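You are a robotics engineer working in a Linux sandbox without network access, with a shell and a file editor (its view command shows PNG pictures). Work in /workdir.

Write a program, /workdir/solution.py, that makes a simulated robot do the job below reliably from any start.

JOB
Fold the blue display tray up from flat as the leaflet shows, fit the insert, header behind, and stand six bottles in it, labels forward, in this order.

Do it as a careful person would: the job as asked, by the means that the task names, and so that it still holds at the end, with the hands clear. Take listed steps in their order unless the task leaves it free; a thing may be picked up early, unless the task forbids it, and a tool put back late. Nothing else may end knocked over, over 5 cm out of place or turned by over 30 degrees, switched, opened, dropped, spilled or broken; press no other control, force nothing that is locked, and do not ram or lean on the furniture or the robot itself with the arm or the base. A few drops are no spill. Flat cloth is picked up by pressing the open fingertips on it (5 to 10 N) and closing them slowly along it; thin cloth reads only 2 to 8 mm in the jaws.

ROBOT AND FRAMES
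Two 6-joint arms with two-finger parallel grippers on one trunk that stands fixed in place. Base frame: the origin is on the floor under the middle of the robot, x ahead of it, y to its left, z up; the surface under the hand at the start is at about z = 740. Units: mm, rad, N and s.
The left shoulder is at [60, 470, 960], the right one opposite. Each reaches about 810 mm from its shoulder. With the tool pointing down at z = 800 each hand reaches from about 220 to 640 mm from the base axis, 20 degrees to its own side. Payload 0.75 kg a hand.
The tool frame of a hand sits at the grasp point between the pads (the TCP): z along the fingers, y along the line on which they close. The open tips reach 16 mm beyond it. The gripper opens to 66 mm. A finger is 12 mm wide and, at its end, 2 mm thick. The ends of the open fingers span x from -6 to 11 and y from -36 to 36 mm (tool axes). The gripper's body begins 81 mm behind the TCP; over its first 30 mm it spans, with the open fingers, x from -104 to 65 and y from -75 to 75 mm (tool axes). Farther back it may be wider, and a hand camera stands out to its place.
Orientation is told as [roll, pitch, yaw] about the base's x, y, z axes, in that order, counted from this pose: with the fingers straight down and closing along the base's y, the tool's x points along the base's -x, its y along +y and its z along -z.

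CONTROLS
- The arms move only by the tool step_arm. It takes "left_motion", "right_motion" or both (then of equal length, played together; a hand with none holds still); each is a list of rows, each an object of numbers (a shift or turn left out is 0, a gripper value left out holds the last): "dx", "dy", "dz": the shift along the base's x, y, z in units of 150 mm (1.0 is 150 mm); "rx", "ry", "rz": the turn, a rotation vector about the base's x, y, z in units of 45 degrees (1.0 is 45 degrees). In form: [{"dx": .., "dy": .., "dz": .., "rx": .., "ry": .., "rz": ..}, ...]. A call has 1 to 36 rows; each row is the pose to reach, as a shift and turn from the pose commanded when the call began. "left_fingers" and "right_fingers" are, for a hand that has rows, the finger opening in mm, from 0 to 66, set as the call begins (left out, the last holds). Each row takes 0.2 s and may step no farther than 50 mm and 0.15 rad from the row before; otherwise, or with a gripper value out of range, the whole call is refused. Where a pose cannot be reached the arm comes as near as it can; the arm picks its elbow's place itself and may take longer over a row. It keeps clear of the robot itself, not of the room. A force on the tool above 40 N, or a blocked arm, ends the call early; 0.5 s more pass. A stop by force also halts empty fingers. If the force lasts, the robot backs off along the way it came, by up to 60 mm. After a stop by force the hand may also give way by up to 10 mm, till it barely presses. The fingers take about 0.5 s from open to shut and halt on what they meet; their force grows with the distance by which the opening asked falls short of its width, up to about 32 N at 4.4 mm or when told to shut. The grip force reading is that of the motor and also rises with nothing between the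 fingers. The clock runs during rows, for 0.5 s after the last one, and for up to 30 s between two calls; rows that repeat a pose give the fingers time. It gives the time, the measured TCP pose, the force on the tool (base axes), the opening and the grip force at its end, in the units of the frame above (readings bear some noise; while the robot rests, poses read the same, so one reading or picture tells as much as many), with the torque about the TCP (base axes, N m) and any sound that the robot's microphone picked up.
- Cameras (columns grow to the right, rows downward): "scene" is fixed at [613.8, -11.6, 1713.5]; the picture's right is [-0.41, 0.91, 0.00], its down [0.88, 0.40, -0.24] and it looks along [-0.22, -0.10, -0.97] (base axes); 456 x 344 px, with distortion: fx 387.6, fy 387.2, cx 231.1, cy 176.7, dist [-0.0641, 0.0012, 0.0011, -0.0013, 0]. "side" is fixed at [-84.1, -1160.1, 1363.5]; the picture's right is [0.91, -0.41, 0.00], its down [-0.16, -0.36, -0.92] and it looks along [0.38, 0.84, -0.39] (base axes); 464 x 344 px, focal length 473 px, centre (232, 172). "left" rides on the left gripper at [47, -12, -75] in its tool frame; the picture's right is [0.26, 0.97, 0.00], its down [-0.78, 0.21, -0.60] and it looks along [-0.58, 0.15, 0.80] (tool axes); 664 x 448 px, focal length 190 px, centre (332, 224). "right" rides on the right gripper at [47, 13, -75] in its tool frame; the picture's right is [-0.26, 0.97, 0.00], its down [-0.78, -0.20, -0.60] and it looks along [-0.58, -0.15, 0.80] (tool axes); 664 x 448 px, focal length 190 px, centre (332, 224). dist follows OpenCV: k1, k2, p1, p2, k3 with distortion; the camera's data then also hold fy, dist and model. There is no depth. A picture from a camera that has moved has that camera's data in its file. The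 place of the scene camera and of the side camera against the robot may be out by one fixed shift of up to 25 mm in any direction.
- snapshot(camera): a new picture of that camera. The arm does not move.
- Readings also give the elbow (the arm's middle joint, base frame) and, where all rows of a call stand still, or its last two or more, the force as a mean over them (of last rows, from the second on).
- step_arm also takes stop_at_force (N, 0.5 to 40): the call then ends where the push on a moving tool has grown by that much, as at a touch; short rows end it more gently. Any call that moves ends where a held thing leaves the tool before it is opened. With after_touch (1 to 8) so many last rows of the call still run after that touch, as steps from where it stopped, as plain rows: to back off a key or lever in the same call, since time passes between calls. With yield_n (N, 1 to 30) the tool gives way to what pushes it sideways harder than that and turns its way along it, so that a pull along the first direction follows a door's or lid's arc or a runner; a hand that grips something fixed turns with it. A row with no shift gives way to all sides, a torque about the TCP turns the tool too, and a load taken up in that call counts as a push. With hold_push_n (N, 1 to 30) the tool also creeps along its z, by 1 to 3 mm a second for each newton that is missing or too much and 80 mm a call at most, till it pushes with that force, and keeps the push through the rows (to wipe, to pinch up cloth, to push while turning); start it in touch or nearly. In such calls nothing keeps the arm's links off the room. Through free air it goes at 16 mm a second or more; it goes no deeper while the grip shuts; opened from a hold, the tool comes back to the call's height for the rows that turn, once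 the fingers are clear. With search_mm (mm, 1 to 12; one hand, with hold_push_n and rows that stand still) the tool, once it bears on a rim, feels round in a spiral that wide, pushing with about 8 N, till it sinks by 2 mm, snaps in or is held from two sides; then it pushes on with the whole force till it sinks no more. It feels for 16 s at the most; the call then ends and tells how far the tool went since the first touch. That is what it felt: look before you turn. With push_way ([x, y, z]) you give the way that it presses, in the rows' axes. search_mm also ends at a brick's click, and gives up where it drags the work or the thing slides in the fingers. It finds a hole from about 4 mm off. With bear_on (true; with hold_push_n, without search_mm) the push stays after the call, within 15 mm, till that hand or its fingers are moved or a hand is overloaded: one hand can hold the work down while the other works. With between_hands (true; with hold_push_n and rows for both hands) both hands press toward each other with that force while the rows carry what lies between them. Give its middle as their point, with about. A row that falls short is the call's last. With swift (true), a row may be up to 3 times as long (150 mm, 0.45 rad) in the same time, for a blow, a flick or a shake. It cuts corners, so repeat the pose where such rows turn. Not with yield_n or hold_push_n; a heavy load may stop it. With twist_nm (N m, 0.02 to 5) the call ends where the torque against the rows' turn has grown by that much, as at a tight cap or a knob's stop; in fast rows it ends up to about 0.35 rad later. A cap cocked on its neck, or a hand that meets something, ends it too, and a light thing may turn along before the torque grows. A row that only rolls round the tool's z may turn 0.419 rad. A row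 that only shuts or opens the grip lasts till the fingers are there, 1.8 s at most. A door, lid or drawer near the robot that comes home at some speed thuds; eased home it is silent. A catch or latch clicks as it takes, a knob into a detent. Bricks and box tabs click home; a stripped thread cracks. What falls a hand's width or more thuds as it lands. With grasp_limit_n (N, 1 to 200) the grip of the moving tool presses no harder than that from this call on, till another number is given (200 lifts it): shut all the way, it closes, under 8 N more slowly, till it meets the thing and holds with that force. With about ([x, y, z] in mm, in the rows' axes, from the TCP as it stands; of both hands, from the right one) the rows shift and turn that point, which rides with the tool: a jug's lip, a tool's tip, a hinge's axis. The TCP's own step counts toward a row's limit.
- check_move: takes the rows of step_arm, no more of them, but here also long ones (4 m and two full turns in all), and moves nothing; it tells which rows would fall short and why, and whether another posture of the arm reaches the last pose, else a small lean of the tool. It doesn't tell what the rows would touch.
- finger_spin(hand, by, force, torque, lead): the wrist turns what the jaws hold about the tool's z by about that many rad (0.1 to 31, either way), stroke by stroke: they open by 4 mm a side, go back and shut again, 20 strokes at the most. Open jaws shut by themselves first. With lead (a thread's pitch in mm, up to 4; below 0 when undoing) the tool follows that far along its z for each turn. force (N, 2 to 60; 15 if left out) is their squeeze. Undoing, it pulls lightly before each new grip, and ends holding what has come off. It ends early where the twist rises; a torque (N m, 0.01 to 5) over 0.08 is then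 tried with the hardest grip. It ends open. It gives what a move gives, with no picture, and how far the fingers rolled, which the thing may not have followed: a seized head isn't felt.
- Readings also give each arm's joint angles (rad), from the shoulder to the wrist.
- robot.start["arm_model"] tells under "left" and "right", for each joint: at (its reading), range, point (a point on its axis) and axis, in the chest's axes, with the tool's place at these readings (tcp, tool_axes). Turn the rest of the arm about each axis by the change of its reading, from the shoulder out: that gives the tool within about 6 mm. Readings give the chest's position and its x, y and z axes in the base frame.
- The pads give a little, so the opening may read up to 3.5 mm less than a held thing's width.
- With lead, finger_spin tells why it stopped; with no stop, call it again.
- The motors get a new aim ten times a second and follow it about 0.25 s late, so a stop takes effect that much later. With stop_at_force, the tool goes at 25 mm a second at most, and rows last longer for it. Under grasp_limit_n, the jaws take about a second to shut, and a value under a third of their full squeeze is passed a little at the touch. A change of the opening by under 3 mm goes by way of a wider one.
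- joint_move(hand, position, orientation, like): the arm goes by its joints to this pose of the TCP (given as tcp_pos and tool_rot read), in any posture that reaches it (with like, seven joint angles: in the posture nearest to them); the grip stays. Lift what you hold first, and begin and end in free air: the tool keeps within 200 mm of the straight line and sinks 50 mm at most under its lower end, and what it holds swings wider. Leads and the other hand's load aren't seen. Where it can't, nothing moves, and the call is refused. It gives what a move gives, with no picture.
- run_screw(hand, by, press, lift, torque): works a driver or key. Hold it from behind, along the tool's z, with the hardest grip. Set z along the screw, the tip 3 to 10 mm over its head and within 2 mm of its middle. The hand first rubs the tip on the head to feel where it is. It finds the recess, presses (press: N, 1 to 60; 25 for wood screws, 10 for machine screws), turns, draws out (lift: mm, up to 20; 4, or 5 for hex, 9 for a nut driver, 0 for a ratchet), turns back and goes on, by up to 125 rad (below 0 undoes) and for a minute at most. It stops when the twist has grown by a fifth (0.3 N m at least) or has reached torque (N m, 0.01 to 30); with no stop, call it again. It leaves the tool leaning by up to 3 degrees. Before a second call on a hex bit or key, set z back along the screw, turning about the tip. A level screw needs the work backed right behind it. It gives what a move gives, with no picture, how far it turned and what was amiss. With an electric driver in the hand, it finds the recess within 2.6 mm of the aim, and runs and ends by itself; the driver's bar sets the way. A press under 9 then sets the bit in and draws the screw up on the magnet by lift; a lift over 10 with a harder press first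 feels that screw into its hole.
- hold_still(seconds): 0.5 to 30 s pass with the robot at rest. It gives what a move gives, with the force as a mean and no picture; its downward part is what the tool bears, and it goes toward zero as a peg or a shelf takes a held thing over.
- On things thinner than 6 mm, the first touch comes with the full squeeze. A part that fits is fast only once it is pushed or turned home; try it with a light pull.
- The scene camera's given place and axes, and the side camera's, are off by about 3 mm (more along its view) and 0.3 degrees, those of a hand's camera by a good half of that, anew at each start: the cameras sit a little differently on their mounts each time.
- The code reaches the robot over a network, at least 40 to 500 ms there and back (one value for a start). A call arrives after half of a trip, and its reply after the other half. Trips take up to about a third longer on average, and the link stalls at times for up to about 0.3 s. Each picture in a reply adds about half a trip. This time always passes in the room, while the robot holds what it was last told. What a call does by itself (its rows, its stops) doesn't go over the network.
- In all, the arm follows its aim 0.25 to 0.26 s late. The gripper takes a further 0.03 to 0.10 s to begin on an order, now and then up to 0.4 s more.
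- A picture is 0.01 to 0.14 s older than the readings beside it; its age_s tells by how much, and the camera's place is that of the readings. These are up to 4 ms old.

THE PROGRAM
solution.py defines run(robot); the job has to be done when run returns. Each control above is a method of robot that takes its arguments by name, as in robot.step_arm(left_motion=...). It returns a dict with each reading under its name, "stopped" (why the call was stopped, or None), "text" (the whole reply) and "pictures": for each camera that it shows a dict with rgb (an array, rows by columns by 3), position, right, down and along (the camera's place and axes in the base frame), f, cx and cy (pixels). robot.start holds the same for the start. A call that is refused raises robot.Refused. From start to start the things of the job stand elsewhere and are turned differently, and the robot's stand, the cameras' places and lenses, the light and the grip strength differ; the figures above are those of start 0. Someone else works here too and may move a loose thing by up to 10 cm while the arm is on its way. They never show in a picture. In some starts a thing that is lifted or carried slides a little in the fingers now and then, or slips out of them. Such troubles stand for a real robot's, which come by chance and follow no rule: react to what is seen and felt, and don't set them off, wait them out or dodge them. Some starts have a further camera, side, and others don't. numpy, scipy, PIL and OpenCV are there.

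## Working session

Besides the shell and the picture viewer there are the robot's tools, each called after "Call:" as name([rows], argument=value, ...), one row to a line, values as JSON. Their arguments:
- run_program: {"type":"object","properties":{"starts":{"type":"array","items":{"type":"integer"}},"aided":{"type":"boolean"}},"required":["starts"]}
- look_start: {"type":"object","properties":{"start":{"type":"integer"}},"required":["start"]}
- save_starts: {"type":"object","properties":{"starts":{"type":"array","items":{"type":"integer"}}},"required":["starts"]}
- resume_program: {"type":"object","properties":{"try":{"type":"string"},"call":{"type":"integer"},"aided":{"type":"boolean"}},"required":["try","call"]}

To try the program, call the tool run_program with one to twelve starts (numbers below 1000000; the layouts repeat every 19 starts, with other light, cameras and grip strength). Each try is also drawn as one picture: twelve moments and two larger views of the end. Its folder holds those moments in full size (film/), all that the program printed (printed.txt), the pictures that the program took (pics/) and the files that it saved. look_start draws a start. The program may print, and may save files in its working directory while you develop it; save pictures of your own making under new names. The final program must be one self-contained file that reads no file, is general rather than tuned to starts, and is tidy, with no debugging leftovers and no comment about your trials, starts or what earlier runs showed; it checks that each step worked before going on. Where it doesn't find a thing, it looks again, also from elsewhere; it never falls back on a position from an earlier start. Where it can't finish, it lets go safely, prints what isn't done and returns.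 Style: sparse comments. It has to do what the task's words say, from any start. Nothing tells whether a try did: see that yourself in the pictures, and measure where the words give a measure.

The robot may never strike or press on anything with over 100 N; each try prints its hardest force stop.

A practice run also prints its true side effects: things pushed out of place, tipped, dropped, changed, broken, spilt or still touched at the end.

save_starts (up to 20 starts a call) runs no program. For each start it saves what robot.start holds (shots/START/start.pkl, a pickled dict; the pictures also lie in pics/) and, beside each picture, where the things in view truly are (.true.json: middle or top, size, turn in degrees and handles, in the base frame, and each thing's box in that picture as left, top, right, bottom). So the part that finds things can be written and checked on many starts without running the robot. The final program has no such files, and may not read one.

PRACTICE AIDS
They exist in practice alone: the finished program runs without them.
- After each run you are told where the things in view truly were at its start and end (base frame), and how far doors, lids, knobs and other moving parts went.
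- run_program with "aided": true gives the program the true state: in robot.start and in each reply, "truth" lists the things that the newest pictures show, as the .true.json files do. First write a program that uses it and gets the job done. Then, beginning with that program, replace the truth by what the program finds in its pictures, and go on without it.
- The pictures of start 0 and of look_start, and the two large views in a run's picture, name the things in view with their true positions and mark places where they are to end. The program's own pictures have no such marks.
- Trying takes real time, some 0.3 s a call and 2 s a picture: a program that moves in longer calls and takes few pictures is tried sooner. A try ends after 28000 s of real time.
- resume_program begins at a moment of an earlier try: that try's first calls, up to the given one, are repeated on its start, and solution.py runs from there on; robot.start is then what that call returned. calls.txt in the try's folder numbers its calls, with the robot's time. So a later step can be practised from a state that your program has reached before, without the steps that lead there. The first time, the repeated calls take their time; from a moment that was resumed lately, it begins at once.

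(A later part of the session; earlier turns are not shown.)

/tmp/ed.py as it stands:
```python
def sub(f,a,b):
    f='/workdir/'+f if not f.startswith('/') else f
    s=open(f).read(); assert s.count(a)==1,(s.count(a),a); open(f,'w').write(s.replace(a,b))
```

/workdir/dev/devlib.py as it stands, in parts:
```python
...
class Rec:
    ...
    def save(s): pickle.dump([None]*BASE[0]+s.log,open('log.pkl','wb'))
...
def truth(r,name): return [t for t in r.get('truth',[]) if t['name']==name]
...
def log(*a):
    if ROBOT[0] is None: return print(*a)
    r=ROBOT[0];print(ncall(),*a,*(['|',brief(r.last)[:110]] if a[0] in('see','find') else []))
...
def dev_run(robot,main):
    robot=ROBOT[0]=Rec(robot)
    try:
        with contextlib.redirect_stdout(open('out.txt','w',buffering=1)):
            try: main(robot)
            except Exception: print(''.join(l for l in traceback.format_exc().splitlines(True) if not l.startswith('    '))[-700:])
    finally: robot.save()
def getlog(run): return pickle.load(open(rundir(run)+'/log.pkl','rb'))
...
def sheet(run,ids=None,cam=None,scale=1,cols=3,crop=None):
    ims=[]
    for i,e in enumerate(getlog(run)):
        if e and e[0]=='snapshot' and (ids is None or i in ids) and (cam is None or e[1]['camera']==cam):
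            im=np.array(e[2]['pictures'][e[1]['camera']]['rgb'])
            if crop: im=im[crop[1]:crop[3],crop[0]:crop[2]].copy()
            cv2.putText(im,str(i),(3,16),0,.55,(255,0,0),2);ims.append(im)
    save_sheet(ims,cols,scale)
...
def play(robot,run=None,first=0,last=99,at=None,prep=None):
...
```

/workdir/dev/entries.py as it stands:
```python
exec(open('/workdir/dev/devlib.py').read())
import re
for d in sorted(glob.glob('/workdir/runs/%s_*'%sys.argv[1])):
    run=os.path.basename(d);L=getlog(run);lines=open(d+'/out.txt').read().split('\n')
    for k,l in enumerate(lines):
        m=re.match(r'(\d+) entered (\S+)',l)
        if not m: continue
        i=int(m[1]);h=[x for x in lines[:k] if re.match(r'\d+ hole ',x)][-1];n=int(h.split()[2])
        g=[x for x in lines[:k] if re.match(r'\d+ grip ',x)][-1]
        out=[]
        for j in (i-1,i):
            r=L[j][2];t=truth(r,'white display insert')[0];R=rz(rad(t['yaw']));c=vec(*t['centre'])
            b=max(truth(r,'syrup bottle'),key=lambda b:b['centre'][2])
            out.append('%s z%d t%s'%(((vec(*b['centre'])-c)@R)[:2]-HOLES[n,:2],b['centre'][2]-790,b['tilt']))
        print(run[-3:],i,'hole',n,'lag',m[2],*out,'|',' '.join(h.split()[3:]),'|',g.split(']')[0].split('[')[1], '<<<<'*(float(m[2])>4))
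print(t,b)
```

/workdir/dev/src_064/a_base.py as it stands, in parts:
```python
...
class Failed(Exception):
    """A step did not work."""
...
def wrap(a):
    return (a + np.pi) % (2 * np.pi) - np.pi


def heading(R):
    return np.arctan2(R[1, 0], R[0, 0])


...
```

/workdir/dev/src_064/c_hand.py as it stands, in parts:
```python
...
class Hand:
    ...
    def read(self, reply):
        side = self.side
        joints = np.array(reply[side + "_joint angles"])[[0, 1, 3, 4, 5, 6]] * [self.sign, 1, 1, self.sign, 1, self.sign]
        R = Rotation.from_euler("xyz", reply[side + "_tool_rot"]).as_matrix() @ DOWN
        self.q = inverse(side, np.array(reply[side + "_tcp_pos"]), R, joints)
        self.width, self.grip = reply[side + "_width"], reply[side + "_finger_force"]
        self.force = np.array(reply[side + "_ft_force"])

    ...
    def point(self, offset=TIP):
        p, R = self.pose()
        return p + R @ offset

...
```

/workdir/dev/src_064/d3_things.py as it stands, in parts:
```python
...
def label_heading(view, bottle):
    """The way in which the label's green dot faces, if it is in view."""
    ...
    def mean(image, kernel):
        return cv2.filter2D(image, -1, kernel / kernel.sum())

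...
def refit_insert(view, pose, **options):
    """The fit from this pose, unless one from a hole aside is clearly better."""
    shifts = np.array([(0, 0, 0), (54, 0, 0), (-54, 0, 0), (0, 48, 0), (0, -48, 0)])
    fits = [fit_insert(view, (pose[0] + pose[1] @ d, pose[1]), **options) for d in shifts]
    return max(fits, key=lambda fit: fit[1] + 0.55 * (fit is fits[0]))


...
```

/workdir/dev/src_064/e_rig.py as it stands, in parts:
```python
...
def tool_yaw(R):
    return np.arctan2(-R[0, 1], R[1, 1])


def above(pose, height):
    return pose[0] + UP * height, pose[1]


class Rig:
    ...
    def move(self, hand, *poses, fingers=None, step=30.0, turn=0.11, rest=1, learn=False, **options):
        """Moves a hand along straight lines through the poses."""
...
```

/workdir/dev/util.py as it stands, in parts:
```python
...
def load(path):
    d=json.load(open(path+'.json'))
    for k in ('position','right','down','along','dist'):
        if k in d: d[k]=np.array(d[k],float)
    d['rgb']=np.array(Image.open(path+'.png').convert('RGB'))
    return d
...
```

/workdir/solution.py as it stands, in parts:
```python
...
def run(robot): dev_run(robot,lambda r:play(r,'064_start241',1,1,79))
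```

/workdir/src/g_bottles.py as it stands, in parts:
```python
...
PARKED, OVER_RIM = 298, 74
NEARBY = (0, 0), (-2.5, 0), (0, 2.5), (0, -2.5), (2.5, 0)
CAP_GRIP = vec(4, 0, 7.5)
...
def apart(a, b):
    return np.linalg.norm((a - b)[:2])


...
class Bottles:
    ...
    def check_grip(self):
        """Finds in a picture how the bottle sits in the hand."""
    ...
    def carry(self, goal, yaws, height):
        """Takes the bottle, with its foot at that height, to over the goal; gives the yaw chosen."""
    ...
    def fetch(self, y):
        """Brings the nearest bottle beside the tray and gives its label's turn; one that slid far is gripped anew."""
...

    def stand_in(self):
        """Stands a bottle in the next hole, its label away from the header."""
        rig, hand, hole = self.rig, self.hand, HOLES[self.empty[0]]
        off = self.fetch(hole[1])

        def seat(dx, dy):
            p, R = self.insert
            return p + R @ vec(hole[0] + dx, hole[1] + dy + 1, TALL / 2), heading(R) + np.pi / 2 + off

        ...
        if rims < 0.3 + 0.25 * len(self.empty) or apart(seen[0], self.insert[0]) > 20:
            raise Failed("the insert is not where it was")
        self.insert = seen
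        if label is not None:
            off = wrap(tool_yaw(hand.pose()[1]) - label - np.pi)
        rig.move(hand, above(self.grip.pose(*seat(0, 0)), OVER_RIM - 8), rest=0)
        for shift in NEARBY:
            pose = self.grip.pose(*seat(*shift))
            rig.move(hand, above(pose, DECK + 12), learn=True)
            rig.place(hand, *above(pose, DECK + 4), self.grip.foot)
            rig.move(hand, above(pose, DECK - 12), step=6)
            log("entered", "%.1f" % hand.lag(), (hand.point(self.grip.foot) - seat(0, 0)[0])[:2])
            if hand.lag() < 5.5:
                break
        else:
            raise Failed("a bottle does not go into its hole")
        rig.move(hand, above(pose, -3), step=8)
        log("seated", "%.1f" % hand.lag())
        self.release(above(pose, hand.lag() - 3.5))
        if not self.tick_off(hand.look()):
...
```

```bash
cd /workdir && python3 dev/entries.py 064 > /tmp/ent.txt; grep -c . /tmp/ent.txt; grep '<<<<' /tmp/ent.txt | cut -c1-170; echo; grep -v '<<<<' /tmp/ent.txt | head -14 | cut -c1-170
```

```text
68
242 528 hole 1 lag 9.4 [ 1.3 -0.8] z26 t1 [3.3 0.1] z20 t1 | [ 0. -0.4 -0. ] 3.3 -0 |  0.1 -0.1 -0.6 <<<<
244 557 hole 5 lag 11.2 [0.5 1.2] z24 t1 [3.5 2.2] z20 t1 | [ 0.6 -0.3 -0. ] 1.0 -4 | -0.1 -0.1  0.1 <<<<
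244 561 hole 5 lag 9.0 [-3.5 -0.7] z24 t1 [-0.5  0.2] z18 t5 | [ 0.6 -0.3 -0. ] 1.0 -4 | -0.1 -0.1  0.1 <<<<
244 565 hole 5 lag 8.3 [-2.5 -0.7] z25 t7 [-0.5  1.2] z18 t8 | [ 0.6 -0.3 -0. ] 1.0 -4 | -0.1 -0.1  0.1 <<<<
244 569 hole 5 lag 8.8 [-0.6 -7.8] z26 t9 [-0.6 -3.8] z19 t13 | [ 0.6 -0.3 -0. ] 1.0 -4 | -0.1 -0.1  0.1 <<<<
244 572 hole 5 lag 9.3 [ 2.4 -5.8] z27 t12 [ 2.4 -3.8] z20 t13 | [ 0.6 -0.3 -0. ] 1.0 -4 | -0.1 -0.1  0.1 <<<<
244 611 hole 5 lag 10.9 [1.5 0.2] z24 t0 [3.5 0.2] z20 t1 | [ 0. -0.2 -0. ] 1.0 -1 | -0.1 -0.2  0.1 <<<<
321 515 hole 0 lag 10.9 [-1.   2.2] z25 t1 [0.  2.2] z20 t1 | [ 0. -0.2 0. ] 5.4 -3 |  0.2 -0.1 -1.  <<<<
321 520 hole 0 lag 10.3 [-3.   0.2] z24 t1 [-2.   1.2] z19 t2 | [ 0. -0.2 0. ] 5.4 -3 |  0.2 -0.1 -1.  <<<<
321 523 hole 0 lag 10.5 [-2.   2.2] z25 t2 [-3.   3.2] z20 t3 | [ 0. -0.2 0. ] 5.4 -3 |  0.2 -0.1 -1.  <<<<
321 527 hole 0 lag 8.8 [-3.  -3.8] z23 t3 [-1.   0.2] z18 t5 | [ 0. -0.2 0. ] 5.4 -3 |  0.2 -0.1 -1.  <<<<
321 530 hole 0 lag 8.0 [ 2.  -1.8] z27 t6 [2.  2.2] z18 t9 | [ 0. -0.2 0. ] 5.4 -3 |  0.2 -0.1 -1.  <<<<
321 659 hole 2 lag 10.6 [-1.2  1.3] z24 t0 [0.7 3.4] z20 t2 | [ 0.3 -0.1 0. ] 1.6 -2 |  0. -0. -0. <<<<

226 482 hole 0 lag -1.4 [0.  0.2] z26 t0 [-1.  -0.8] z8 t1 | [-0.3 0.6 0. ] 5.3 -1 | -0.1 -0.   0.4 
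226 508 hole 3 lag -0.6 [0.  1.3] z25 t0 [-0.5 -0.6] z8 t0 | [-0. 0.3 0. ] 3.2 0 | -0.   0.1  0.1 
226 529 hole 1 lag 2.0 [0.3 0.2] z25 t0 [0.  0.2] z11 t0 | [ 0.8 -0.2 0. ] 3.3 -7 | -0.  -0.   0.1 
226 556 hole 4 lag 0.1 [-0.   0.3] z27 t1 [-0.  -0.7] z9 t0 | [ 0.8 -0.6 0. ] 1.8 -0 | -0.4  0.1  1.5 
226 579 hole 2 lag -0.7 [0.  2.2] z24 t1 [-1.  -0.8] z8 t1 | [-0.2 -0.3 -0. ] 1.8 -2 |  0.  0. -0. 
226 599 hole 5 lag 0.4 [0.  0.3] z22 t0 [0.  1.3] z8 t0 | [ 0.3 -0.4 -0. ] 1.0 -3 |  0.3 -0.4 -1.1 
240 506 hole 0 lag -0.7 [ 2.  -1.8] z28 t0 [-1.  -2.8] z12 t0 | [-0.2 0.8 -0. ] 4.7 -3 | -0.3 -0.2  0.8 
240 528 hole 3 lag -0.2 [-2.   0.3] z27 t0 [ 0.  -0.7] z11 t0 | [-0.3 -0.7 -0. ] 3.2 2 | 0. 0. 0. 
240 550 hole 1 lag 0.8 [ 0.  -0.8] z26 t0 [ 1.  -0.8] z12 t0 | [-0.4 -0.1 -0. ] 3.1 2 | -0. -0.  0. 
240 572 hole 4 lag -0.3 [ 2.  -2.7] z28 t0 [-0.  -0.7] z12 t0 | [-0.2 -0.9 -0. ] 1.8 0 | -0.1 -0.   0.4 
240 592 hole 2 lag -0.8 [1.  0.2] z28 t0 [ 1.  -1.8] z11 t0 | [-0.7 0.2 -0. ] 1.7 -2 | -0.  -0.1  0.4 
240 612 hole 5 lag 1.1 [ 1.  -0.7] z29 t0 [ 1.  -1.7] z13 t0 | [ 0.2 -1. -0. ] 0.9 -2 | -0.  -0.2 -0.2 
242 484 hole 0 lag 0.3 [1.4 0.2] z25 t1 [ 1.3 -0.8] z10 t0 | [-0.5 -0. 0. ] 5.3 -2 | -0. -0.  0. 
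242 505 hole 3 lag 1.1 [1.5 0.3] z29 t0 [ 0.5 -0.7] z12 t1 | [ 0.5 -0.9 -0. ] 3.5 -1 | 0.  0.1 0.2 
```

```bash
cd /workdir && cat dev/entrystats.py | head -30; grep -n "DECK\b" src/d3_things.py | head -3; grep -n "^HOLES\|^HOLE\|HOLE_R" src/*.py | head; ls runs | cut -c1-3 | uniq -c | tail -14
```

```text
exec(open('/workdir/dev/devlib.py').read())
import re
I=[];B=[]
for d in sorted(glob.glob('/workdir/runs/0[56]*_*')):
    if not os.path.exists(d+'/log.pkl') or not os.path.exists(d+'/out.txt'): continue
    txt=open(d+'/out.txt').read()
    if 'entered' not in txt: continue
    run=os.path.basename(d)
    try: L=getlog(run)
    except Exception: continue
    for l in txt.split('\n'):
        m=re.match(r'(\d+) (insert )?entered (\S+)',l)
        if not m: continue
        r=L[int(m[1])][2]
        if not r.get('truth'): continue
        if m[2]:
            s=truth(r,'white display insert')[0];t=truth(r,'blue display tray')[0]
            I.append((round(float(m[3]),1),r['right_ft_force'][2],s['centre'][2]-804,s['tilt'],t['tilt'],run,m[1]))
        else:
            b=max(truth(r,'syrup bottle'),key=lambda b:b['centre'][2])
            B.append((float(m[3]),r['left_ft_force'][2],b['centre'][2]-790,b['tilt'],run,m[1]))
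print(len(I));[print(i) for i in sorted(I)]
free=[b for b in B if b[2]<17];print(len(B),len(free),'free lag',np.percentile([b[0] for b in free],[0,5,50,95,100]),'force',np.percentile([b[1] for b in free],[0,5,50,90,95,99,100]))
[print(b) for b in sorted(B) if b[2]>=17 or b[0]>3 or b[1]>3]
97:DECK, HEADER_Y, HEADER_TOP, HOLE = 20.0, 50.3, 125.0, 18.5
98:HOLES = np.array([(x, y, DECK) for y in (19.8, -28.3) for x in (54, 0, -54)])
99:SLAB = np.array([(x * a, y * b, z) for x, y in ((83, 50.5), (78, 55.5)) for a in (1, -1) for b in (1, -1) for z in (0, DECK)])
src/d3_things.py:98:HOLES = np.array([(x, y, DECK) for y in (19.8, -28.3) for x in (54, 0, -54)])
      1 052
      4 053
     12 054
     12 055
     12 056
     10 057
      1 058
      1 059
      1 060
      6 061
     10 062
     12 063
     10 064
      1 065
```

```bash
cd /workdir && cat > dev/entries2.py <<'E'
exec(open('/workdir/dev/devlib.py').read())
import re
rows=[]
for d in sorted(glob.glob('/workdir/runs/0[56]*_*')):
    if not os.path.exists(d+'/log.pkl') or not os.path.exists(d+'/out.txt'): continue
    lines=open(d+'/out.txt').read().split('\n');run=os.path.basename(d)
    if int(run[:3])<54: continue
    try: L=getlog(run)
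    except Exception: continue
    for k,l in enumerate(lines):
        m=re.match(r'(\d+) entered (\S+)',l)
        if not m or not re.match(r'\d+ hole ',lines[k-1]): continue
        i=int(m[1]);n=int(lines[k-1].split()[2])
        if not L[i][2].get('truth'): continue
        o=[]
        for j in (i-1,i):
            r=L[j][2];t=truth(r,'white display insert')[0];R=rz(rad(t['yaw']));c=vec(*t['centre'])
            b=max(truth(r,'syrup bottle'),key=lambda b:b['centre'][2])
            o+=[*(((vec(*b['centre'])-c)@R)[:2]-HOLES[n,:2]),b['centre'][2]-790,b['tilt']]
        rows.append([n,float(m[2]),*o,int(run[:3]),int(run.split('start')[1]),i])
rows=np.array(rows);np.save('/tmp/entries.npy',rows)
ok=rows[:,8]<17
print(len(rows),ok.sum())
np.set_printoptions(precision=1)
print('ok  before mean',rows[ok,2:6].mean(0),'sd',rows[ok,2:6].std(0),'after',rows[ok,6:10].mean(0),rows[ok,6:10].std(0))
for n in range(6): print(n,(rows[:,0]==n).sum(),(~ok&(rows[:,0]==n)).sum(),rows[rows[:,0]==n,2:4].mean(0),rows[rows[:,0]==n,6:8].mean(0))
print(rows[~ok])
E
python3 dev/entries2.py
```

```text
148 139
ok  before mean [ 0.1 -0.5 25.5  0.4] sd [0.8 1.1 1.5 0.5] after [ 0.3 -0.6 10.   0.3] [0.8 0.8 1.5 0.5]
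0 27 4 [ 0.2 -0.5] [ 0.5 -0.6]
1 24 1 [ 0.2 -0.8] [ 0.5 -0.4]
2 24 1 [ 0.1 -0.5] [ 0.3 -0.7]
3 24 0 [ 0.1 -0.1] [-0.  -0.6]
4 24 1 [-0.  -0.2] [ 0.5 -0.3]
5 25 2 [ 0.4 -0.4] [ 0.8 -0.4]
[[  0.    9.7   1.    0.2  27.    0.    2.    2.2  20.    1.   61.  210.  504. ]
 [  0.    8.2  -0.3  -1.9  25.    1.    1.7  -1.8  19.    0.   61.  214.  584. ]
 [  4.    4.   -0.6  -3.7  31.    6.    3.4  -3.8  20.    5.   62.  226.  575. ]
 [  0.   10.1   1.4   0.2  27.    0.    3.4   0.2  20.    1.   62.  236.  436. ]
 [  1.    9.4   1.3  -0.8  26.    1.    3.3   0.1  20.    1.   64.  242.  528. ]
 [  5.   11.2   0.5   1.2  24.    1.    3.5   2.2  20.    1.   64.  244.  557. ]
 [  5.   10.9   1.5   0.2  24.    0.    3.5   0.2  20.    1.   64.  244.  611. ]
 [  0.   10.9  -1.    2.2  25.    1.    0.    2.2  20.    1.   64.  321.  515. ]
 [  2.   10.6  -1.2   1.3  24.    0.    0.7   3.4  20.    2.   64.  321.  659. ]]
```

```bash
cd /workdir && python3 - <<'E'
import numpy as np
r=np.load('/tmp/entries.npy');ok=r[:,8]<17
X=np.round(r[:,2]).astype(int);Y=np.round(r[:,3]+.2).astype(int)
print('    '+''.join('%7d'%x for x in range(-3,4)))
for y in range(3,-5,-1):
    print('%3d '%y+''.join('%7s'%('%d/%d'%((~ok&(X==x)&(Y==y)).sum(),((X==x)&(Y==y)).sum()) if ((X==x)&(Y==y)).any() else '') for x in range(-3,4)))
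E
```

```text
         -3     -2     -1      0      1      2      3
  3                                 0/1              
  2                   2/2    0/4                     
  1                   0/8   0/14    1/5    0/2       
  0            0/2    0/9   0/19   2/14    1/2       
 -1                   0/6   0/22   1/12    0/2       
 -2            0/1          1/12    0/2    0/2       
 -3                   1/2    0/2    0/1              
 -4     0/1           0/1                            
```

```bash
cd /workdir && for d in runs/05[4-9]_* runs/06[0-4]_*; do [ -f $d/out.txt ] && awk -v d=$(basename $d) '/ hole [0-9]/{if(n>1)print d,h,s; n=0;s="";h=$1" h"$3} /^[0-9]+ entered/{n++;s=s" "$3} END{if(n>1)print d,h,s}' $d/out.txt; done
```

```text
062_start236 431 h0  10.1 10.1 9.8 10.2 -2.8
064_start242 523 h1  9.4 0.4
064_start244 552 h5  11.2 9.0 8.3 8.8 9.3
064_start244 605 h5  10.9 1.8
064_start321 511 h0  10.9 10.3 10.5 8.8 8.0
064_start321 655 h2  10.6 1.1
```

```bash
cd /workdir && python3 - <<'E'
import sys; sys.path.insert(0,'/tmp')
from ed import sub
f='/workdir/src/g_bottles.py'
a=open(f).read()
i=a.index("    def stand_in(self):")
j=a.index("            rig.move(hand, above(pose, DECK + 12), learn=True)")
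a=a[:i]+'''    def seat(self, off, dx=0.0, dy=0.0):
        """The middle of a bottle in the next hole, and the hand's yaw that turns its label away from the header."""
        p, R = self.insert
        return p + R @ vec(*HOLES[self.empty[0], :2] + (dx, dy + 1), TALL / 2), heading(R) + np.pi / 2 + off

    def take_aim(self, off):
        """Holds the bottle over the tray and measures the grip, the insert's place and the label's turn anew."""
        p, yaw = self.seat(off, -40)
        self.carry(p, [yaw], OVER_RIM)
        view, bottle = self.check_grip()
        seen, rims = refit_insert(view, self.insert, slack=(6, 6, 0.01, 1e-4, 1e-4, 0.02), holes=self.empty)
        label = label_heading(view, bottle)
        log("hole", self.empty[0], seen[0] - self.insert[0], "%.1f" % rims, label and "%.0f" % np.degrees(wrap(label - heading(seen[1]) + np.pi / 2)))
        if rims < 0.3 + 0.25 * len(self.empty) or apart(seen[0], self.insert[0]) > 20:
            raise Failed("the insert is not where it was")
        self.insert = seen
        return off if label is None else wrap(tool_yaw(self.hand.pose()[1]) - label - np.pi)

    def stand_in(self):
        """Stands a bottle in the next hole."""
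        rig, hand = self.rig, self.hand
        off = self.fetch(HOLES[self.empty[0], 1])
        for shift in NEARBY:
            off = self.take_aim(off)
            pose = self.grip.pose(*self.seat(off, *shift))
            rig.move(hand, above(pose, OVER_RIM - 8), rest=0)
'''+a[j:]
open(f,'w').write(a)
sub(f,'(hand.point(self.grip.foot) - seat(0, 0)[0])[:2])','(hand.point(self.grip.foot) - self.seat(off)[0])[:2])')
sub(f,'NEARBY = (0, 0), (-2.5, 0), (0, 2.5), (0, -2.5), (2.5, 0)','NEARBY = (0, 0), (-1.3, -0.5), (-0.5, -1.5), (-0.5, 1.5), (1.3, 0)')
E
sed -n '/def stand_in/,/def tick_off/p' src/g_bottles.py; ./sol "'064_start244',16,16"; grep "## step" runs/064_start321/out.txt | tail -8
```

```text
    def stand_in(self):
        """Stands a bottle in the next hole."""
        rig, hand = self.rig, self.hand
        off = self.fetch(HOLES[self.empty[0], 1])
        for shift in NEARBY:
            off = self.take_aim(off)
            pose = self.grip.pose(*self.seat(off, *shift))
            rig.move(hand, above(pose, OVER_RIM - 8), rest=0)
            rig.move(hand, above(pose, DECK + 12), learn=True)
            rig.place(hand, *above(pose, DECK + 4), self.grip.foot)
            rig.move(hand, above(pose, DECK - 12), step=6)
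            log("entered", "%.1f" % hand.lag(), (hand.point(self.grip.foot) - self.seat(off)[0])[:2])
            if hand.lag() < 5.5:
                break
        else:
            raise Failed("a bottle does not go into its hole")
        rig.move(hand, above(pose, -3), step=8)
        log("seated", "%.1f" % hand.lag())
        self.release(above(pose, hand.lag() - 3.5))
        if not self.tick_off(hand.look()):
            raise Failed("a bottle does not stand in its hole")

    def tick_off(self, view):
## step 11 call 495 cpu 31
## step 12 call 579 cpu 36
## step 13 call 599 cpu 36
## step 14 call 620 cpu 37
## step 15 call 640 cpu 37
## step 16 call 668 cpu 38
## step 17 call 688 cpu 38
## step 18 call 689 cpu 38
```

Call:
resume_program(try="064_start244", call=540, aided=true)

```text
start 244: the program ran to its end; ended at 1224 s after 20 calls; force stops 0; side effects: none; picture: runs/066_start244/film.png
truly, at the start (base frame, mm): blue display tray middle [386.0, -89.0, 741.0], turned -63.0 degrees; white display insert middle [519.0, -393.0, 802.0], turned 1.0 degrees; syrup bottle middle [334.0, 193.0, 788.0], turned -135.0 degrees; syrup bottle middle [281.0, 299.0, 788.0], turned 177.0 degrees; syrup bottle middle [402.0, 213.0, 788.0], turned -86.0 degrees; syrup bottle middle [401.0, 314.0, 788.0], turned 137.0 degrees; syrup bottle middle [514.0, 203.0, 788.0], turned -143.0 degrees; syrup bottle middle [507.0, 274.0, 788.0], turned -151.0 degrees; blue display tray left outer wall middle [334.0, 13.0, 741.0], turned to 0.0 degrees (shut 90.0, open 0.0); blue display tray left wall top middle [323.0, 36.0, 741.0], turned to -0.0 degrees (shut 90.0, open 0.0); blue display tray left front ear middle [263.0, -24.0, 741.0],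 turned to -0.0 degrees (shut 90.0, open 0.0); blue display tray front wall middle [312.0, -126.0, 741.0], turned to -0.0 degrees (shut 90.0, open 0.0); blue display tray left inner wall middle [311.0, 59.0, 741.0], turned to -0.0 degrees (shut 90.0, open 0.0); blue display tray left back ear middle [407.0, 48.0, 741.0], turned to 0.0 degrees (shut 90.0, open 0.0); blue display tray back wall middle [459.0, -53.0, 741.0], turned to -0.0 degrees (shut 90.0, open 0.0); blue display tray right outer wall middle [437.0, -192.0, 741.0], turned to 0.0 degrees (shut 90.0, open 0.0)
truly, at the end (base frame, mm): blue display tray middle [347.0, 43.0, 741.0], turned -89.0 degrees; white display insert middle [349.0, 42.0, 804.0], turned -89.0 degrees; syrup bottle middle [321.0, 41.0, 790.0], turned -87.0 degrees; syrup bottle middle [369.0, -10.0, 790.0], turned -86.0 degrees; syrup bottle middle [367.0, 96.0, 790.0], turned -88.0 degrees; syrup bottle middle [321.0, -11.0, 790.0], turned -86.0 degrees; syrup bottle middle [320.0, 95.0, 790.0], turned -87.0 degrees; syrup bottle middle [368.0, 42.0, 790.0], turned -91.0 degrees; blue display tray left wall top middle [345.0, 132.0, 788.0], turned to 87.9 degrees (shut 90.0, open 0.0); blue display tray left front ear middle [312.0, 131.0, 764.0], turned to 89.5 degrees (shut 90.0, open 0.0); blue display tray left inner wall middle [346.0, 129.0, 765.0], turned to 91.7 degrees (shut 90.0, open 0.0); blue display tray left outer wall middle [345.0, 134.0, 765.0], turned to 89.4 degrees (shut 90.0, open 0.0); blue display tray front wall middle [288.0, 42.0, 764.0], turned to 88.5 degrees (shut 90.0, open 0.0); blue display tray left back ear middle [380.0, 132.0, 765.0], turned to 89.5 degrees (shut 90.0, open 0.0); blue display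 tray back wall middle [407.0, 44.0, 764.0], turned to 86.2 degrees (shut 90.0, open 0.0); blue display tray right wall top middle [349.0, -46.0, 788.0], turned to 88.7 degrees (shut 90.0, open 0.0)
truly, parts that move: blue display tray left outer wall turns from 90 (shut) to 0 (open) degrees: 0 at the start, 0 to 90.6 on the way, 89.4 at the end; blue display tray left wall top turns from 90 (shut) to 0 (open) degrees: -0 at the start, -0 to 101.5 on the way, 87.9 at the end; blue display tray left front ear turns from 90 (shut) to 0 (open) degrees: -0 at the start, -7.6 to 144.4 on the way, 89.5 at the end; blue display tray front wall turns from 90 (shut) to 0 (open) degrees: -0 at the start, -0 to 144.7 on the way, 88.5 at the end; blue display tray left inner wall turns from 90 (shut) to 0 (open) degrees: -0 at the start, -0 to 107.1 on the way, 91.7 at the end; blue display tray left back ear turns from 90 (shut) to 0 (open) degrees: 0 at the start, -7.6 to 146.9 on the way, 89.5 at the end; blue display tray back wall turns from 90 (shut) to 0 (open) degrees: -0 at the start, -0 to 144.7 on the way, 86.2 at the end; blue display tray right outer wall turns from 90 (shut) to 0 (open) degrees: 0 at the start, 0 to 90.6 on the way, 89.4 at the end
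```

```bash
cd /workdir && ./o | tail -12; ./sol "'064_start321',11,11"
```

```text
544 hover [-0.3  0.4  0. ]
548 picked 27.2 33.2
548 bring low
550 tilt 0.055 0.054 0.011
550 grip 0.055 0.000 [-0.7  0.1  1.1] [-0.7  0.1  1.1]
552 tilt 0.047 0.045 0.000
552 grip 0.047 0.000 [-0.2  0.1  0.6] [-0.2  0.1  0.6]
552 hole 5 [ 0.4 -0.5 -0. ] 1.0 -3
556 entered 0.3 [0.2 0.8]
557 seated 2.1
560 stands [0.2 0.4] 0.05
## step 17 call 560 cpu 1
```

Call:
resume_program(try="064_start321", call=495, aided=true)

```text
start 321: the program ran to its end; ended at 1011 s after 24 calls; force stops 0; side effects: none; picture: runs/067_start321/film.png
truly, at the start (base frame, mm): blue display tray middle [403.0, -126.0, 741.0], turned 127.0 degrees; white display insert middle [406.0, -449.0, 802.0], turned 14.0 degrees; syrup bottle middle [503.0, 106.0, 788.0], turned -24.0 degrees; syrup bottle middle [302.0, 221.0, 788.0], turned 63.0 degrees; syrup bottle middle [396.0, 151.0, 788.0], turned -152.0 degrees; syrup bottle middle [373.0, 231.0, 788.0], turned -30.0 degrees; syrup bottle middle [591.0, 171.0, 788.0], turned -86.0 degrees; syrup bottle middle [514.0, 171.0, 788.0], turned -166.0 degrees; blue display tray back wall middle [337.0, -175.0, 741.0], turned to -0.0 degrees (shut 90.0, open 0.0); blue display tray right back ear middle [270.0, -83.0, 741.0], turned to -0.0 degrees (shut 90.0, open 0.0); blue display tray right outer wall middle [334.0, -34.0, 741.0], turned to 0.0 degrees (shut 90.0, open 0.0); blue display tray right wall top middle [319.0, -13.0, 741.0], turned to -0.0 degrees (shut 90.0, open 0.0); blue display tray right inner wall middle [304.0, 7.0, 741.0], turned to -0.0 degrees (shut 90.0, open 0.0); blue display tray front wall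 middle [469.0, -76.0, 741.0], turned to -0.0 degrees (shut 90.0, open 0.0); blue display tray right front ear middle [399.0, 14.0, 741.0], turned to -0.0 degrees (shut 90.0, open 0.0); blue display tray left back ear middle [407.0, -265.0, 741.0], turned to 0.0 degrees (shut 90.0, open 0.0)
truly, at the end (base frame, mm): blue display tray middle [354.0, 34.0, 741.0], turned -90.0 degrees; white display insert middle [356.0, 35.0, 804.0], turned -90.0 degrees; syrup bottle middle [561.0, 322.0, 788.0], turned -24.0 degrees; syrup bottle middle [319.0, 324.0, 788.0], turned 63.0 degrees; syrup bottle middle [438.0, 322.0, 788.0], turned -152.0 degrees; syrup bottle middle [375.0, -20.0, 790.0], turned -89.0 degrees; syrup bottle middle [619.0, 323.0, 788.0], turned -85.0 degrees; syrup bottle middle [500.0, 323.0, 788.0], turned -166.0 degrees; blue display tray right wall top middle [354.0, -54.0, 788.0], turned to 87.9 degrees (shut 90.0, open 0.0); blue display tray right inner wall middle [354.0, -52.0, 765.0], turned to 91.9 degrees (shut 90.0, open 0.0); blue display tray right back ear middle [388.0, -54.0, 764.0], turned to 89.5 degrees (shut 90.0, open 0.0); blue display tray right outer wall middle [354.0, -57.0, 765.0], turned to 89.4 degrees (shut 90.0, open 0.0); blue display tray back wall middle [414.0, 34.0, 764.0], turned to 88.0 degrees (shut 90.0, open 0.0); blue display tray right front ear middle [320.0, -54.0, 764.0], turned to 89.5 degrees (shut 90.0, open 0.0); blue display tray front wall middle [295.0, 35.0, 764.0], turned to 87.2 degrees (shut 90.0, open 0.0); blue display tray left wall top middle [355.0, 123.0, 788.0], turned to 88.0 degrees (shut 90.0, open 0.0)
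truly, parts that move: blue display tray back wall turns from 90 (shut) to 0 (open) degrees: -0 at the start, -0 to 144 on the way, 88 at the end; blue display tray right back ear turns from 90 (shut) to 0 (open) degrees: -0 at the start, -6.4 to 144.8 on the way, 89.5 at the end; blue display tray right outer wall turns from 90 (shut) to 0 (open) degrees: 0 at the start, 0 to 90.6 on the way, 89.4 at the end; blue display tray right wall top turns from 90 (shut) to 0 (open) degrees: -0 at the start, -0.1 to 103.9 on the way, 87.9 at the end; blue display tray right inner wall turns from 90 (shut) to 0 (open) degrees: -0 at the start, -0.1 to 106.1 on the way, 91.9 at the end; blue display tray front wall turns from 90 (shut) to 0 (open) degrees: -0 at the start, -0 to 146.2 on the way, 87.2 at the end; blue display tray right front ear turns from 90 (shut) to 0 (open) degrees: -0 at the start, -10.5 to 146.1 on the way, 89.5 at the end; blue display tray left back ear turns from 90 (shut) to 0 (open) degrees: 0 at the start, -6.5 to 144.8 on the way, 89.5 at the end
```

```bash
cd /workdir && ./o | tail -12; cat > solution.py <<'E'
exec(open('/workdir/dev/devlib.py').read())
NEARBY=((3.5,0),(0,3.5))+NEARBY[1:]
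def run(robot): dev_run(robot,lambda r:play(r,'064_start321',11,16))
E
```

```text
503 hover [-0.1 -0.3  0. ]
507 picked 27.5 25.0
507 bring low
509 tilt 0.061 0.060 0.009
509 grip 0.061 0.000 [-0.3  0.   1.4] [-0.3  0.   1.4]
511 tilt 0.058 0.055 0.011
511 grip 0.058 0.000 [-0.1  0.1  0.6] [-0.1  0.1  0.6]
511 hole 0 [-0.1 -0.   0. ] 5.3 -1
515 entered -0.9 [ 0.  -0.2]
516 seated 1.0
519 stands [ 0.6 -1.1] 0.07
## step 12 call 519 cpu 1
```

Call:
resume_program(try="064_start321", call=495, aided=true)

```text
start 321: the program ran to its end; ended at 1461 s after 231 calls; force stops 0; side effects: none; picture: runs/068_start321/film.png
truly, at the start (base frame, mm): blue display tray middle [403.0, -126.0, 741.0], turned 127.0 degrees; white display insert middle [406.0, -449.0, 802.0], turned 14.0 degrees; syrup bottle middle [503.0, 106.0, 788.0], turned -24.0 degrees; syrup bottle middle [302.0, 221.0, 788.0], turned 63.0 degrees; syrup bottle middle [396.0, 151.0, 788.0], turned -152.0 degrees; syrup bottle middle [373.0, 231.0, 788.0], turned -30.0 degrees; syrup bottle middle [591.0, 171.0, 788.0], turned -86.0 degrees; syrup bottle middle [514.0, 171.0, 788.0], turned -166.0 degrees; blue display tray back wall middle [337.0, -175.0, 741.0], turned to -0.0 degrees (shut 90.0, open 0.0); blue display tray right back ear middle [270.0, -83.0, 741.0], turned to -0.0 degrees (shut 90.0, open 0.0); blue display tray right outer wall middle [334.0, -34.0, 741.0], turned to 0.0 degrees (shut 90.0, open 0.0); blue display tray right wall top middle [319.0, -13.0, 741.0], turned to -0.0 degrees (shut 90.0, open 0.0); blue display tray right inner wall middle [304.0, 7.0, 741.0], turned to -0.0 degrees (shut 90.0, open 0.0); blue display tray front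 wall middle [469.0, -76.0, 741.0], turned to -0.0 degrees (shut 90.0, open 0.0); blue display tray right front ear middle [399.0, 14.0, 741.0], turned to -0.0 degrees (shut 90.0, open 0.0); blue display tray left back ear middle [407.0, -265.0, 741.0], turned to 0.0 degrees (shut 90.0, open 0.0)
truly, at the end (base frame, mm): blue display tray middle [342.0, 45.0, 741.0], turned -94.0 degrees; white display insert middle [343.0, 46.0, 804.0], turned -94.0 degrees; syrup bottle middle [561.0, 322.0, 788.0], turned -24.0 degrees; syrup bottle middle [318.0, 325.0, 788.0], turned 64.0 degrees; syrup bottle middle [438.0, 322.0, 788.0], turned -152.0 degrees; syrup bottle middle [355.0, 329.0, 788.0], turned -90.0 degrees; syrup bottle middle [619.0, 323.0, 788.0], turned -85.0 degrees; syrup bottle middle [500.0, 323.0, 788.0], turned -166.0 degrees
truly, parts that move: blue display tray back wall turns from 90 (shut) to 0 (open) degrees: -0 at the start, -0 to 88 on the way, 88 at the end; blue display tray right back ear turns from 90 (shut) to 0 (open) degrees: -0 at the start, -0 to -0 on the way, -0 at the end; blue display tray right outer wall turns from 90 (shut) to 0 (open) degrees: 0 at the start, 0 to 89.4 on the way, 89.4 at the end; blue display tray right wall top turns from 90 (shut) to 0 (open) degrees: -0 at the start, -0 to 87.9 on the way, 87.8 at the end; blue display tray right inner wall turns from 90 (shut) to 0 (open) degrees: -0 at the start, -0 to 91.9 on the way, 91.8 at the end; blue display tray front wall turns from 90 (shut) to 0 (open) degrees: -0 at the start, -0 to 87.2 on the way, 87.2 at the end; blue display tray right front ear turns from 90 (shut) to 0 (open) degrees: -0 at the start, -0 to 89.5 on the way, 89.5 at the end; blue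 display tray left back ear turns from 90 (shut) to 0 (open) degrees: 0 at the start, 0 to 0 on the way, 0 at the end
```

```bash
cd /workdir && W=150 ./o | grep -v " tilt " | head -75; python3 dev/entries.py 068 | cut -c1-150 | head -20
```

```text
== /workdir/runs/068_start321
497 insert 7.9 5.8 (array([353. ,  35.9, 741.6]), -90)
499 hover [1.7 0.4 0. ]
501 hover [-0.1 -0.2  0. ]
503 hover [-0.2 -0.2  0. ]
507 picked 27.1 25.1
507 bring low
509 grip 0.054 0.000 [-0.4  0.   1. ] [-0.4  0.   1. ]
511 grip 0.047 0.000 [-0.1  0.  -0.1] [-0.1  0.  -0.1]
511 hole 0 [-0.4  0.2  0. ] 5.4 -1
515 entered 10.9 [ 4.8 -5.7]
517 grip 0.058 0.000 [ 0.2  0.1 -0.4] [ 0.2  0.1 -0.4]
517 hole 0 [ 0.3 -0.1  0. ] 5.2 -3
523 entered 11.1 [ 5.6 -4.1]
525 grip 0.055 0.000 [ 0.2 -0.2 -0.8] [ 0.2 -0.2 -0.8]
525 hole 0 [ 0.1 -0.2  0. ] 5.1 -1
530 entered 10.4 [ 3.5 -1.6]
532 grip 0.076 0.000 [ 0.2  0.6 -0.8] [ 0.2  0.6 -0.8]
532 hole 0 [-1.6  1.6  0. ] 5.1 -2
538 entered 10.4 [ 3.8 -1.5]
540 grip 0.097 0.000 [ 0.9 -0.3 -2.4] [ 0.9 -0.3 -2.4]
540 hole 0 [-2.4  2.6  0. ] 5.1 None
545 entered 10.7 [ 8.3 -1.8]
547 grip 0.120 0.000 [ 0.7 -0.  -2.7] [ 0.7 -0.  -2.7]
547 hole 0 [-5.4  4.8  0. ] 4.8 None
552 entered 13.1 [ 9.8 -2.3]
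bottle 1: a bottle does not go into its hole
   FAIL at 552 [('add_bottle', 2112), ('stand_in', 1831)]
553 bring low
555 grip 0.246 0.000 [0.  0.2 0. ] [0.  0.2 0. ]
557 down 8.029754077326402
567 stands [-0.4 -2.8] 0.43
569 insert 7.5 5.9 (array([340.4,  46.6, 741.6]), -94)
573 lying []
573 survey 4 0
575 survey 6 0
577 hover [-1.1  0.3  0. ]
579 hover [-0.1 -0.2  0. ]
581 hover [0.3 0.  0. ]
bottle 1: a bottle is not where it was
   FAIL at 584 [('add_bottle', 2112), ('stand_in', 1819), ('fetch', 1786), ('pick_by_label', 1774), ('hover', 1605)]
590 stands [ 0.8 -3.9] 0.43
592 insert 7.0 5.8 (array([340.2,  46.8, 741.6]), -94)
596 lying []
596 survey 4 0
598 survey 6 0
600 hover [-0.9  0.2  0. ]
602 hover [-0.3 -0.3  0. ]
604 hover [ 0.5 -0.   0. ]
bottle 1: a bottle is not where it was
   FAIL at 607 [('add_bottle', 2112), ('stand_in', 1819), ('fetch', 1786), ('pick_by_label', 1774), ('hover', 1605)]
613 stands [ 3.9 -1.8] 0.46
615 insert 7.4 5.8 (array([340.3,  46.1, 741.6]), -94)
619 lying []
619 survey 4 0
621 survey 6 0
623 hover [-1.3  0.2  0. ]
625 hover [-0.1 -0.4  0. ]
627 hover [ 0.4 -0.1  0. ]
bottle 1: a bottle is not where it was
   FAIL at 630 [('add_bottle', 2112), ('stand_in', 1819), ('fetch', 1786), ('pick_by_label', 1774), ('hover', 1605)]
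636 stands [0.1 0. ] 0.48
638 insert 7.2 5.8 (array([340.7,  46.4, 741.6]), -94)
642 lying []
642 survey 4 0
644 survey 6 0
646 hover [-1.1  0.3  0. ]
648 hover [-0.1 -0.7  0. ]
650 hover [0.4 0.5 0. ]
bottle 1: a bottle is not where it was
   FAIL at 653 [('add_bottle', 2112), ('stand_in', 1819), ('fetch', 1786), ('pick_by_label', 1774), ('hover', 1605)]
659 stands [ 0.2 -4.5] 0.44
661 insert 7.5 5.8 (array([340.3,  45.9, 741.6]), -94)
665 lying []
665 survey 4 0
321 515 hole 0 lag 10.9 [3.  0.2] z25 t0 [4.  2.2] z20 t1 | [-0.4 0.2 0. ] 5.4 -1 | -0.1  0.  -0.1 <<<<
321 523 hole 0 lag 11.1 [3.  3.2] z27 t2 [3.  3.2] z20 t2 | [ 0.3 -0.1 0. ] 5.2 -3 |  0.2  0.1 -0.4 <<<<
321 530 hole 0 lag 10.4 [-3.  -1.8] z24 t2 [-1.  -0.8] z19 t4 | [ 0.1 -0.2 0. ] 5.1 -1 |  0.2 -0.2 -0.8 <<<<
321 538 hole 0 lag 10.4 [-1.  -2.8] z25 t5 [ 0.  -0.8] z18 t7 | [-1.6 1.6 0. ] 5.1 -2 |  0.2  0.6 -0.8 <<<<
321 545 hole 0 lag 10.7 [-1.4  1.1] z22 t8 [-0.4  3.1] z17 t10 | [-2.4 2.6 0. ] 5.1 None |  0.9 -0.3 -2.4 <<<<
321 552 hole 0 lag 13.1 [-1.8 -3. ] z20 t11 [-0.   1.1] z18 t15 | [-5.4 4.8 0. ] 4.8 None |  0.7 -0.  -2.7 <<<<
{'name': 'white display insert', 'centre': [346.0, 44.0, 804.0], 'size': [166.0, 111.0, 125.0], 'yaw': -93.0, 'tilt': 0, 'foot_top_z': [742.0, 867.0]}
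```

```bash
cd /workdir && grep " tilt " runs/068_start321/out.txt | head -12; cat sheet; python3 - <<'E'
exec(open('/workdir/dev/devlib.py').read())
sheet('068_start321',[532,547,555,579,581,584],cols=3,scale=0.8)
E
```

```text
509 tilt 0.054 0.051 0.014
511 tilt 0.047 0.047 0.010
517 tilt 0.058 0.047 0.045
525 tilt 0.055 0.043 0.049
532 tilt 0.076 0.081 0.002
540 tilt 0.097 0.098 0.006
547 tilt 0.120 0.116 0.020
555 tilt 0.246 0.175 0.083
#!/usr/bin/env python3
exec(open('/workdir/dev/devlib.py').read())
import argparse
a=argparse.ArgumentParser();a.add_argument('ids',nargs='*',type=int);a.add_argument('-r');a.add_argument('-s',type=float,default=1);a.add_argument('-c',type=int,default=3);a.add_argument('-x');a.add_argument('-m');a=a.parse_args()
sheet(a.r or '',a.ids or None,a.m,a.s,a.c,a.x and eval(a.x))
```

View /workdir/pics/sheet.png

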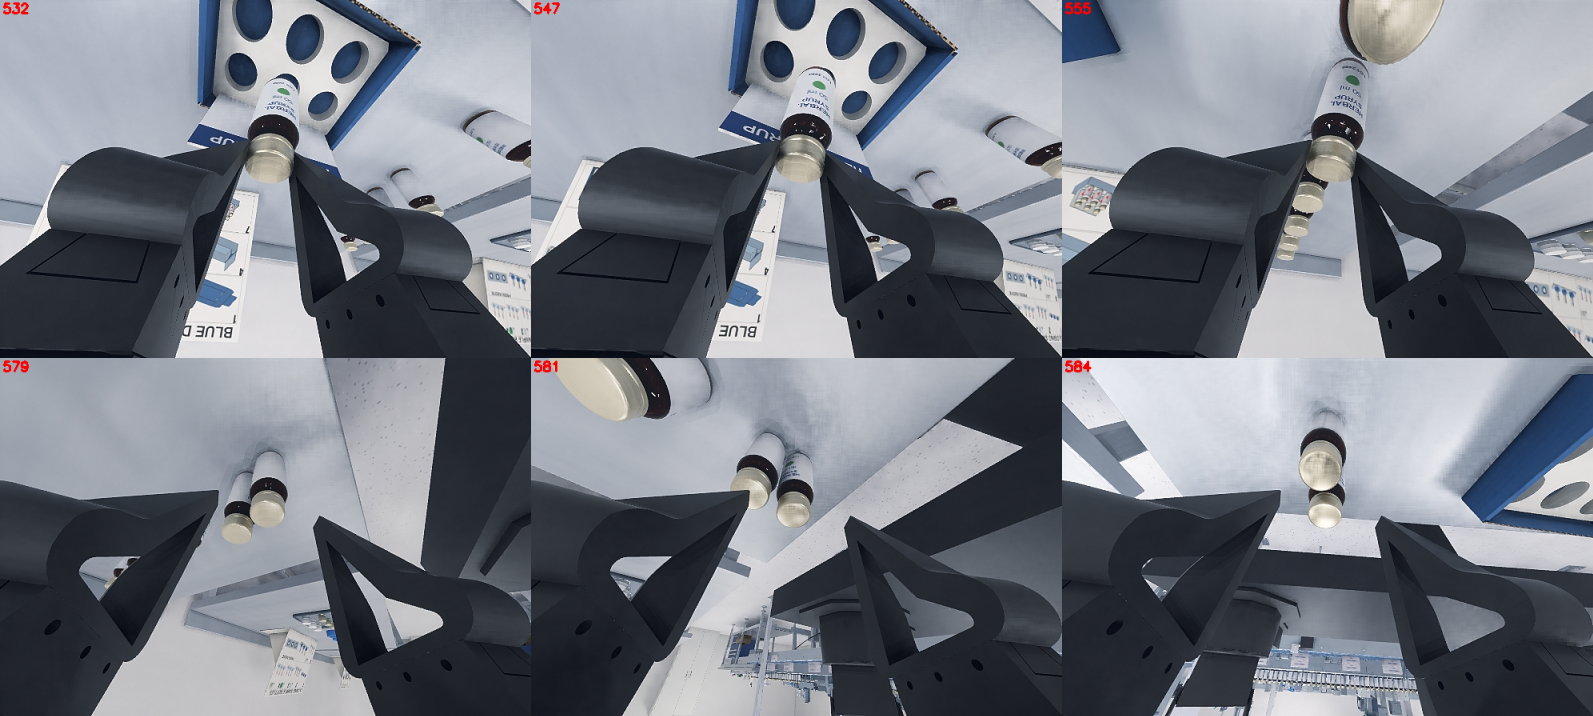

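```bash
cd /workdir && sed -n '/^def bottle_faces/,/^# ------.*insert/p' src/d3_things.py; sed -n '/^def refine\|^def fit_shape\|^def fit(/,/^$/p' src/*.py | head -60; grep -n "^def " src/b_cam.py src/d2_model.py
```

```text
def bottle_faces(bottle, eye):
    """Hulls in drawing order, each with 1 for dark glass."""
    p, R = middle(bottle), axes(bottle)
    level = (eye - p) @ R[:, 2]
    parts = sorted(BOTTLE, key=lambda part: -abs(np.clip(level, part[0][0, 2], part[0][-1, 2]) - level))
    return [(P @ R.T + p, value) for P, value in parts]


def glass(view):
    return ramp(view.soft[..., 2] / view.table[2], 0.72, 0.25) * ramp(view.blueness(), 0.32, 0.2)


def bottle_score(view, X, axis):
    """How much the view looks like a bottle with its middle at each of the points X."""
    facing = view.p - X
    facing -= (facing @ axis)[..., None] * axis
    facing /= np.linalg.norm(facing, axis=-1, keepdims=True) + 1e-9
    beside = np.cross(axis, facing)

    def on(image, *spots):
        return np.array([view.at(image, X + axis * (z - TALL / 2) + r * (np.cos(a) * facing + np.sin(a) * beside))
                         for r, a, z in spots])

    dark, cream = glass(view), ramp(view.warmth(), 0.02, 0.07) * ramp(view.soft[..., 0] / view.table[0], 0.5, 0.7)
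    top = [(0, 0, 94)] + [(9, a, 94) for a in (0, 1.57, -1.57, 3.14)] if axis[2] > 0.5 else [(14, a, z) for a in (-0.7, 0, 0.7) for z in (86, 92)]
    shoulder = on(dark, *[(16.6, a, 72.5) for a in (-1.2, -0.8, -0.4, 0, 0.4, 0.8, 1.2)]).mean(0)
    label = on(dark, *[(17.5, a, z) for a in (-0.6, 0.6) for z in (20, 55)]).mean(0)
    around = on(dark, (25, 1.57, 75), (25, -1.57, 75)).mean(0)
    return (shoulder - on(dark, *top).mean(0) - 0.5 * around - 0.5 * label).clip(0) * on(cream, *top).mean(0)


def spot_bottles(view, xs=(200, 700), ys=(-250, 580), floor=0.0, lying=False):
    """Scores and rough poses of what looks like bottles, the best first."""
    X = grid(xs, ys, 2.0 + lying, TABLE + floor + (RADIUS if lying else TALL / 2))
    ways = np.arange(0, 6.28, 0.2618) if lying else [0.0]
    scores = np.array([bottle_score(view, X, rz(a) @ vec(1, 0, 0) if lying else UP) for a in ways])
    score, found = cv2.GaussianBlur(scores.max(0), (0, 0), 0.8), []
    while score.max() > 0.12:
        k = np.unravel_index(score.argmax(), score.shape)
        found.append((score[k], dict(zip("xyz", X[k]), yaw=ways[scores[:, k[0], k[1]].argmax()], tilt=lying * np.pi / 2)))
        score[np.linalg.norm(X - X[k], axis=-1) < 30] = 0
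    return found


def fit_bottle(view, bottle, names=("x", "y")):
    """The pose that best explains the dark glass in the view, and the misfit."""
    hull = np.vstack([P for P, _ in bottle_faces(bottle, view.p)])
    part = view.crop(hull, 24)
    for scales, reach in (((0.5,), 12), ((1,), 3)):
        hull = np.vstack([P for P, _ in bottle_faces(bottle, view.p)])
        near = cv2.dilate(draw(part, [(hull, 1)], 1), disc(reach))
        match = Match([part], lambda v: (glass(v), v.free * near), bottle_faces)
        bottle = match.refine(bottle, names, scales, 8)
    return bottle, match.misfit(bottle)


def label_heading(view, bottle):
    """The way in which the label's green dot faces, if it is in view."""
    p, R = middle(bottle), axes(bottle)
    eye = (view.p - p) @ R
    span = np.arccos(min(RADIUS / np.hypot(*eye[:2]), 1)) - 0.1
    angles = np.arctan2(eye[1], eye[0]) + np.linspace(-span, span, 81)
    X = np.array([[(RADIUS * np.cos(a), RADIUS * np.sin(a), z - TALL / 2) for a in angles] for z in np.arange(24, 43.0)])
    r, g, b = np.moveaxis(view.soft / view.table, -1, 0)
    green = view.at(ramp((g - np.maximum(r, (r + b) / 2)) / (g + 0.1), 0.04, 0.12), X @ R.T + p).sum(0)
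    if span < 0.3 or green.sum() * span * RADIUS / 40 < 10:
        return None
    a = green @ angles / green.sum()
    way = R @ vec(np.cos(a), np.sin(a), 0)
    return np.arctan2(way[1], way[0])


# ---------------------------------------------------------------- the insert
src/b_cam.py:5:def nominal_mount(side):
src/b_cam.py:12:def ramp(v, low, high):
src/b_cam.py:16:def grid(xs, ys, step, z):
src/b_cam.py:21:def circle(radius, count, z=0.0):
src/b_cam.py:87:def peak(score, strength):
src/b_cam.py:95:def robust_fit(residual, x, steps, prior_sd, scale, sd=1.0, rounds=4):
src/b_cam.py:105:def fit_mount(pic, side, width):
src/b_cam.py:136:def finger_mask(view, mount, width):
src/d2_model.py:12:def tray_panels():
src/d2_model.py:48:def frame(state):
src/d2_model.py:52:def flat_tray(x, y, yaw):
src/d2_model.py:56:def tray_faces(state, eye):
src/d2_model.py:79:def draw(view, polygons, scale):
src/d2_model.py:97:def shrink(image, scale):
src/d2_model.py:103:def disc(radius):
src/d2_model.py:107:def blue_card(view):
```

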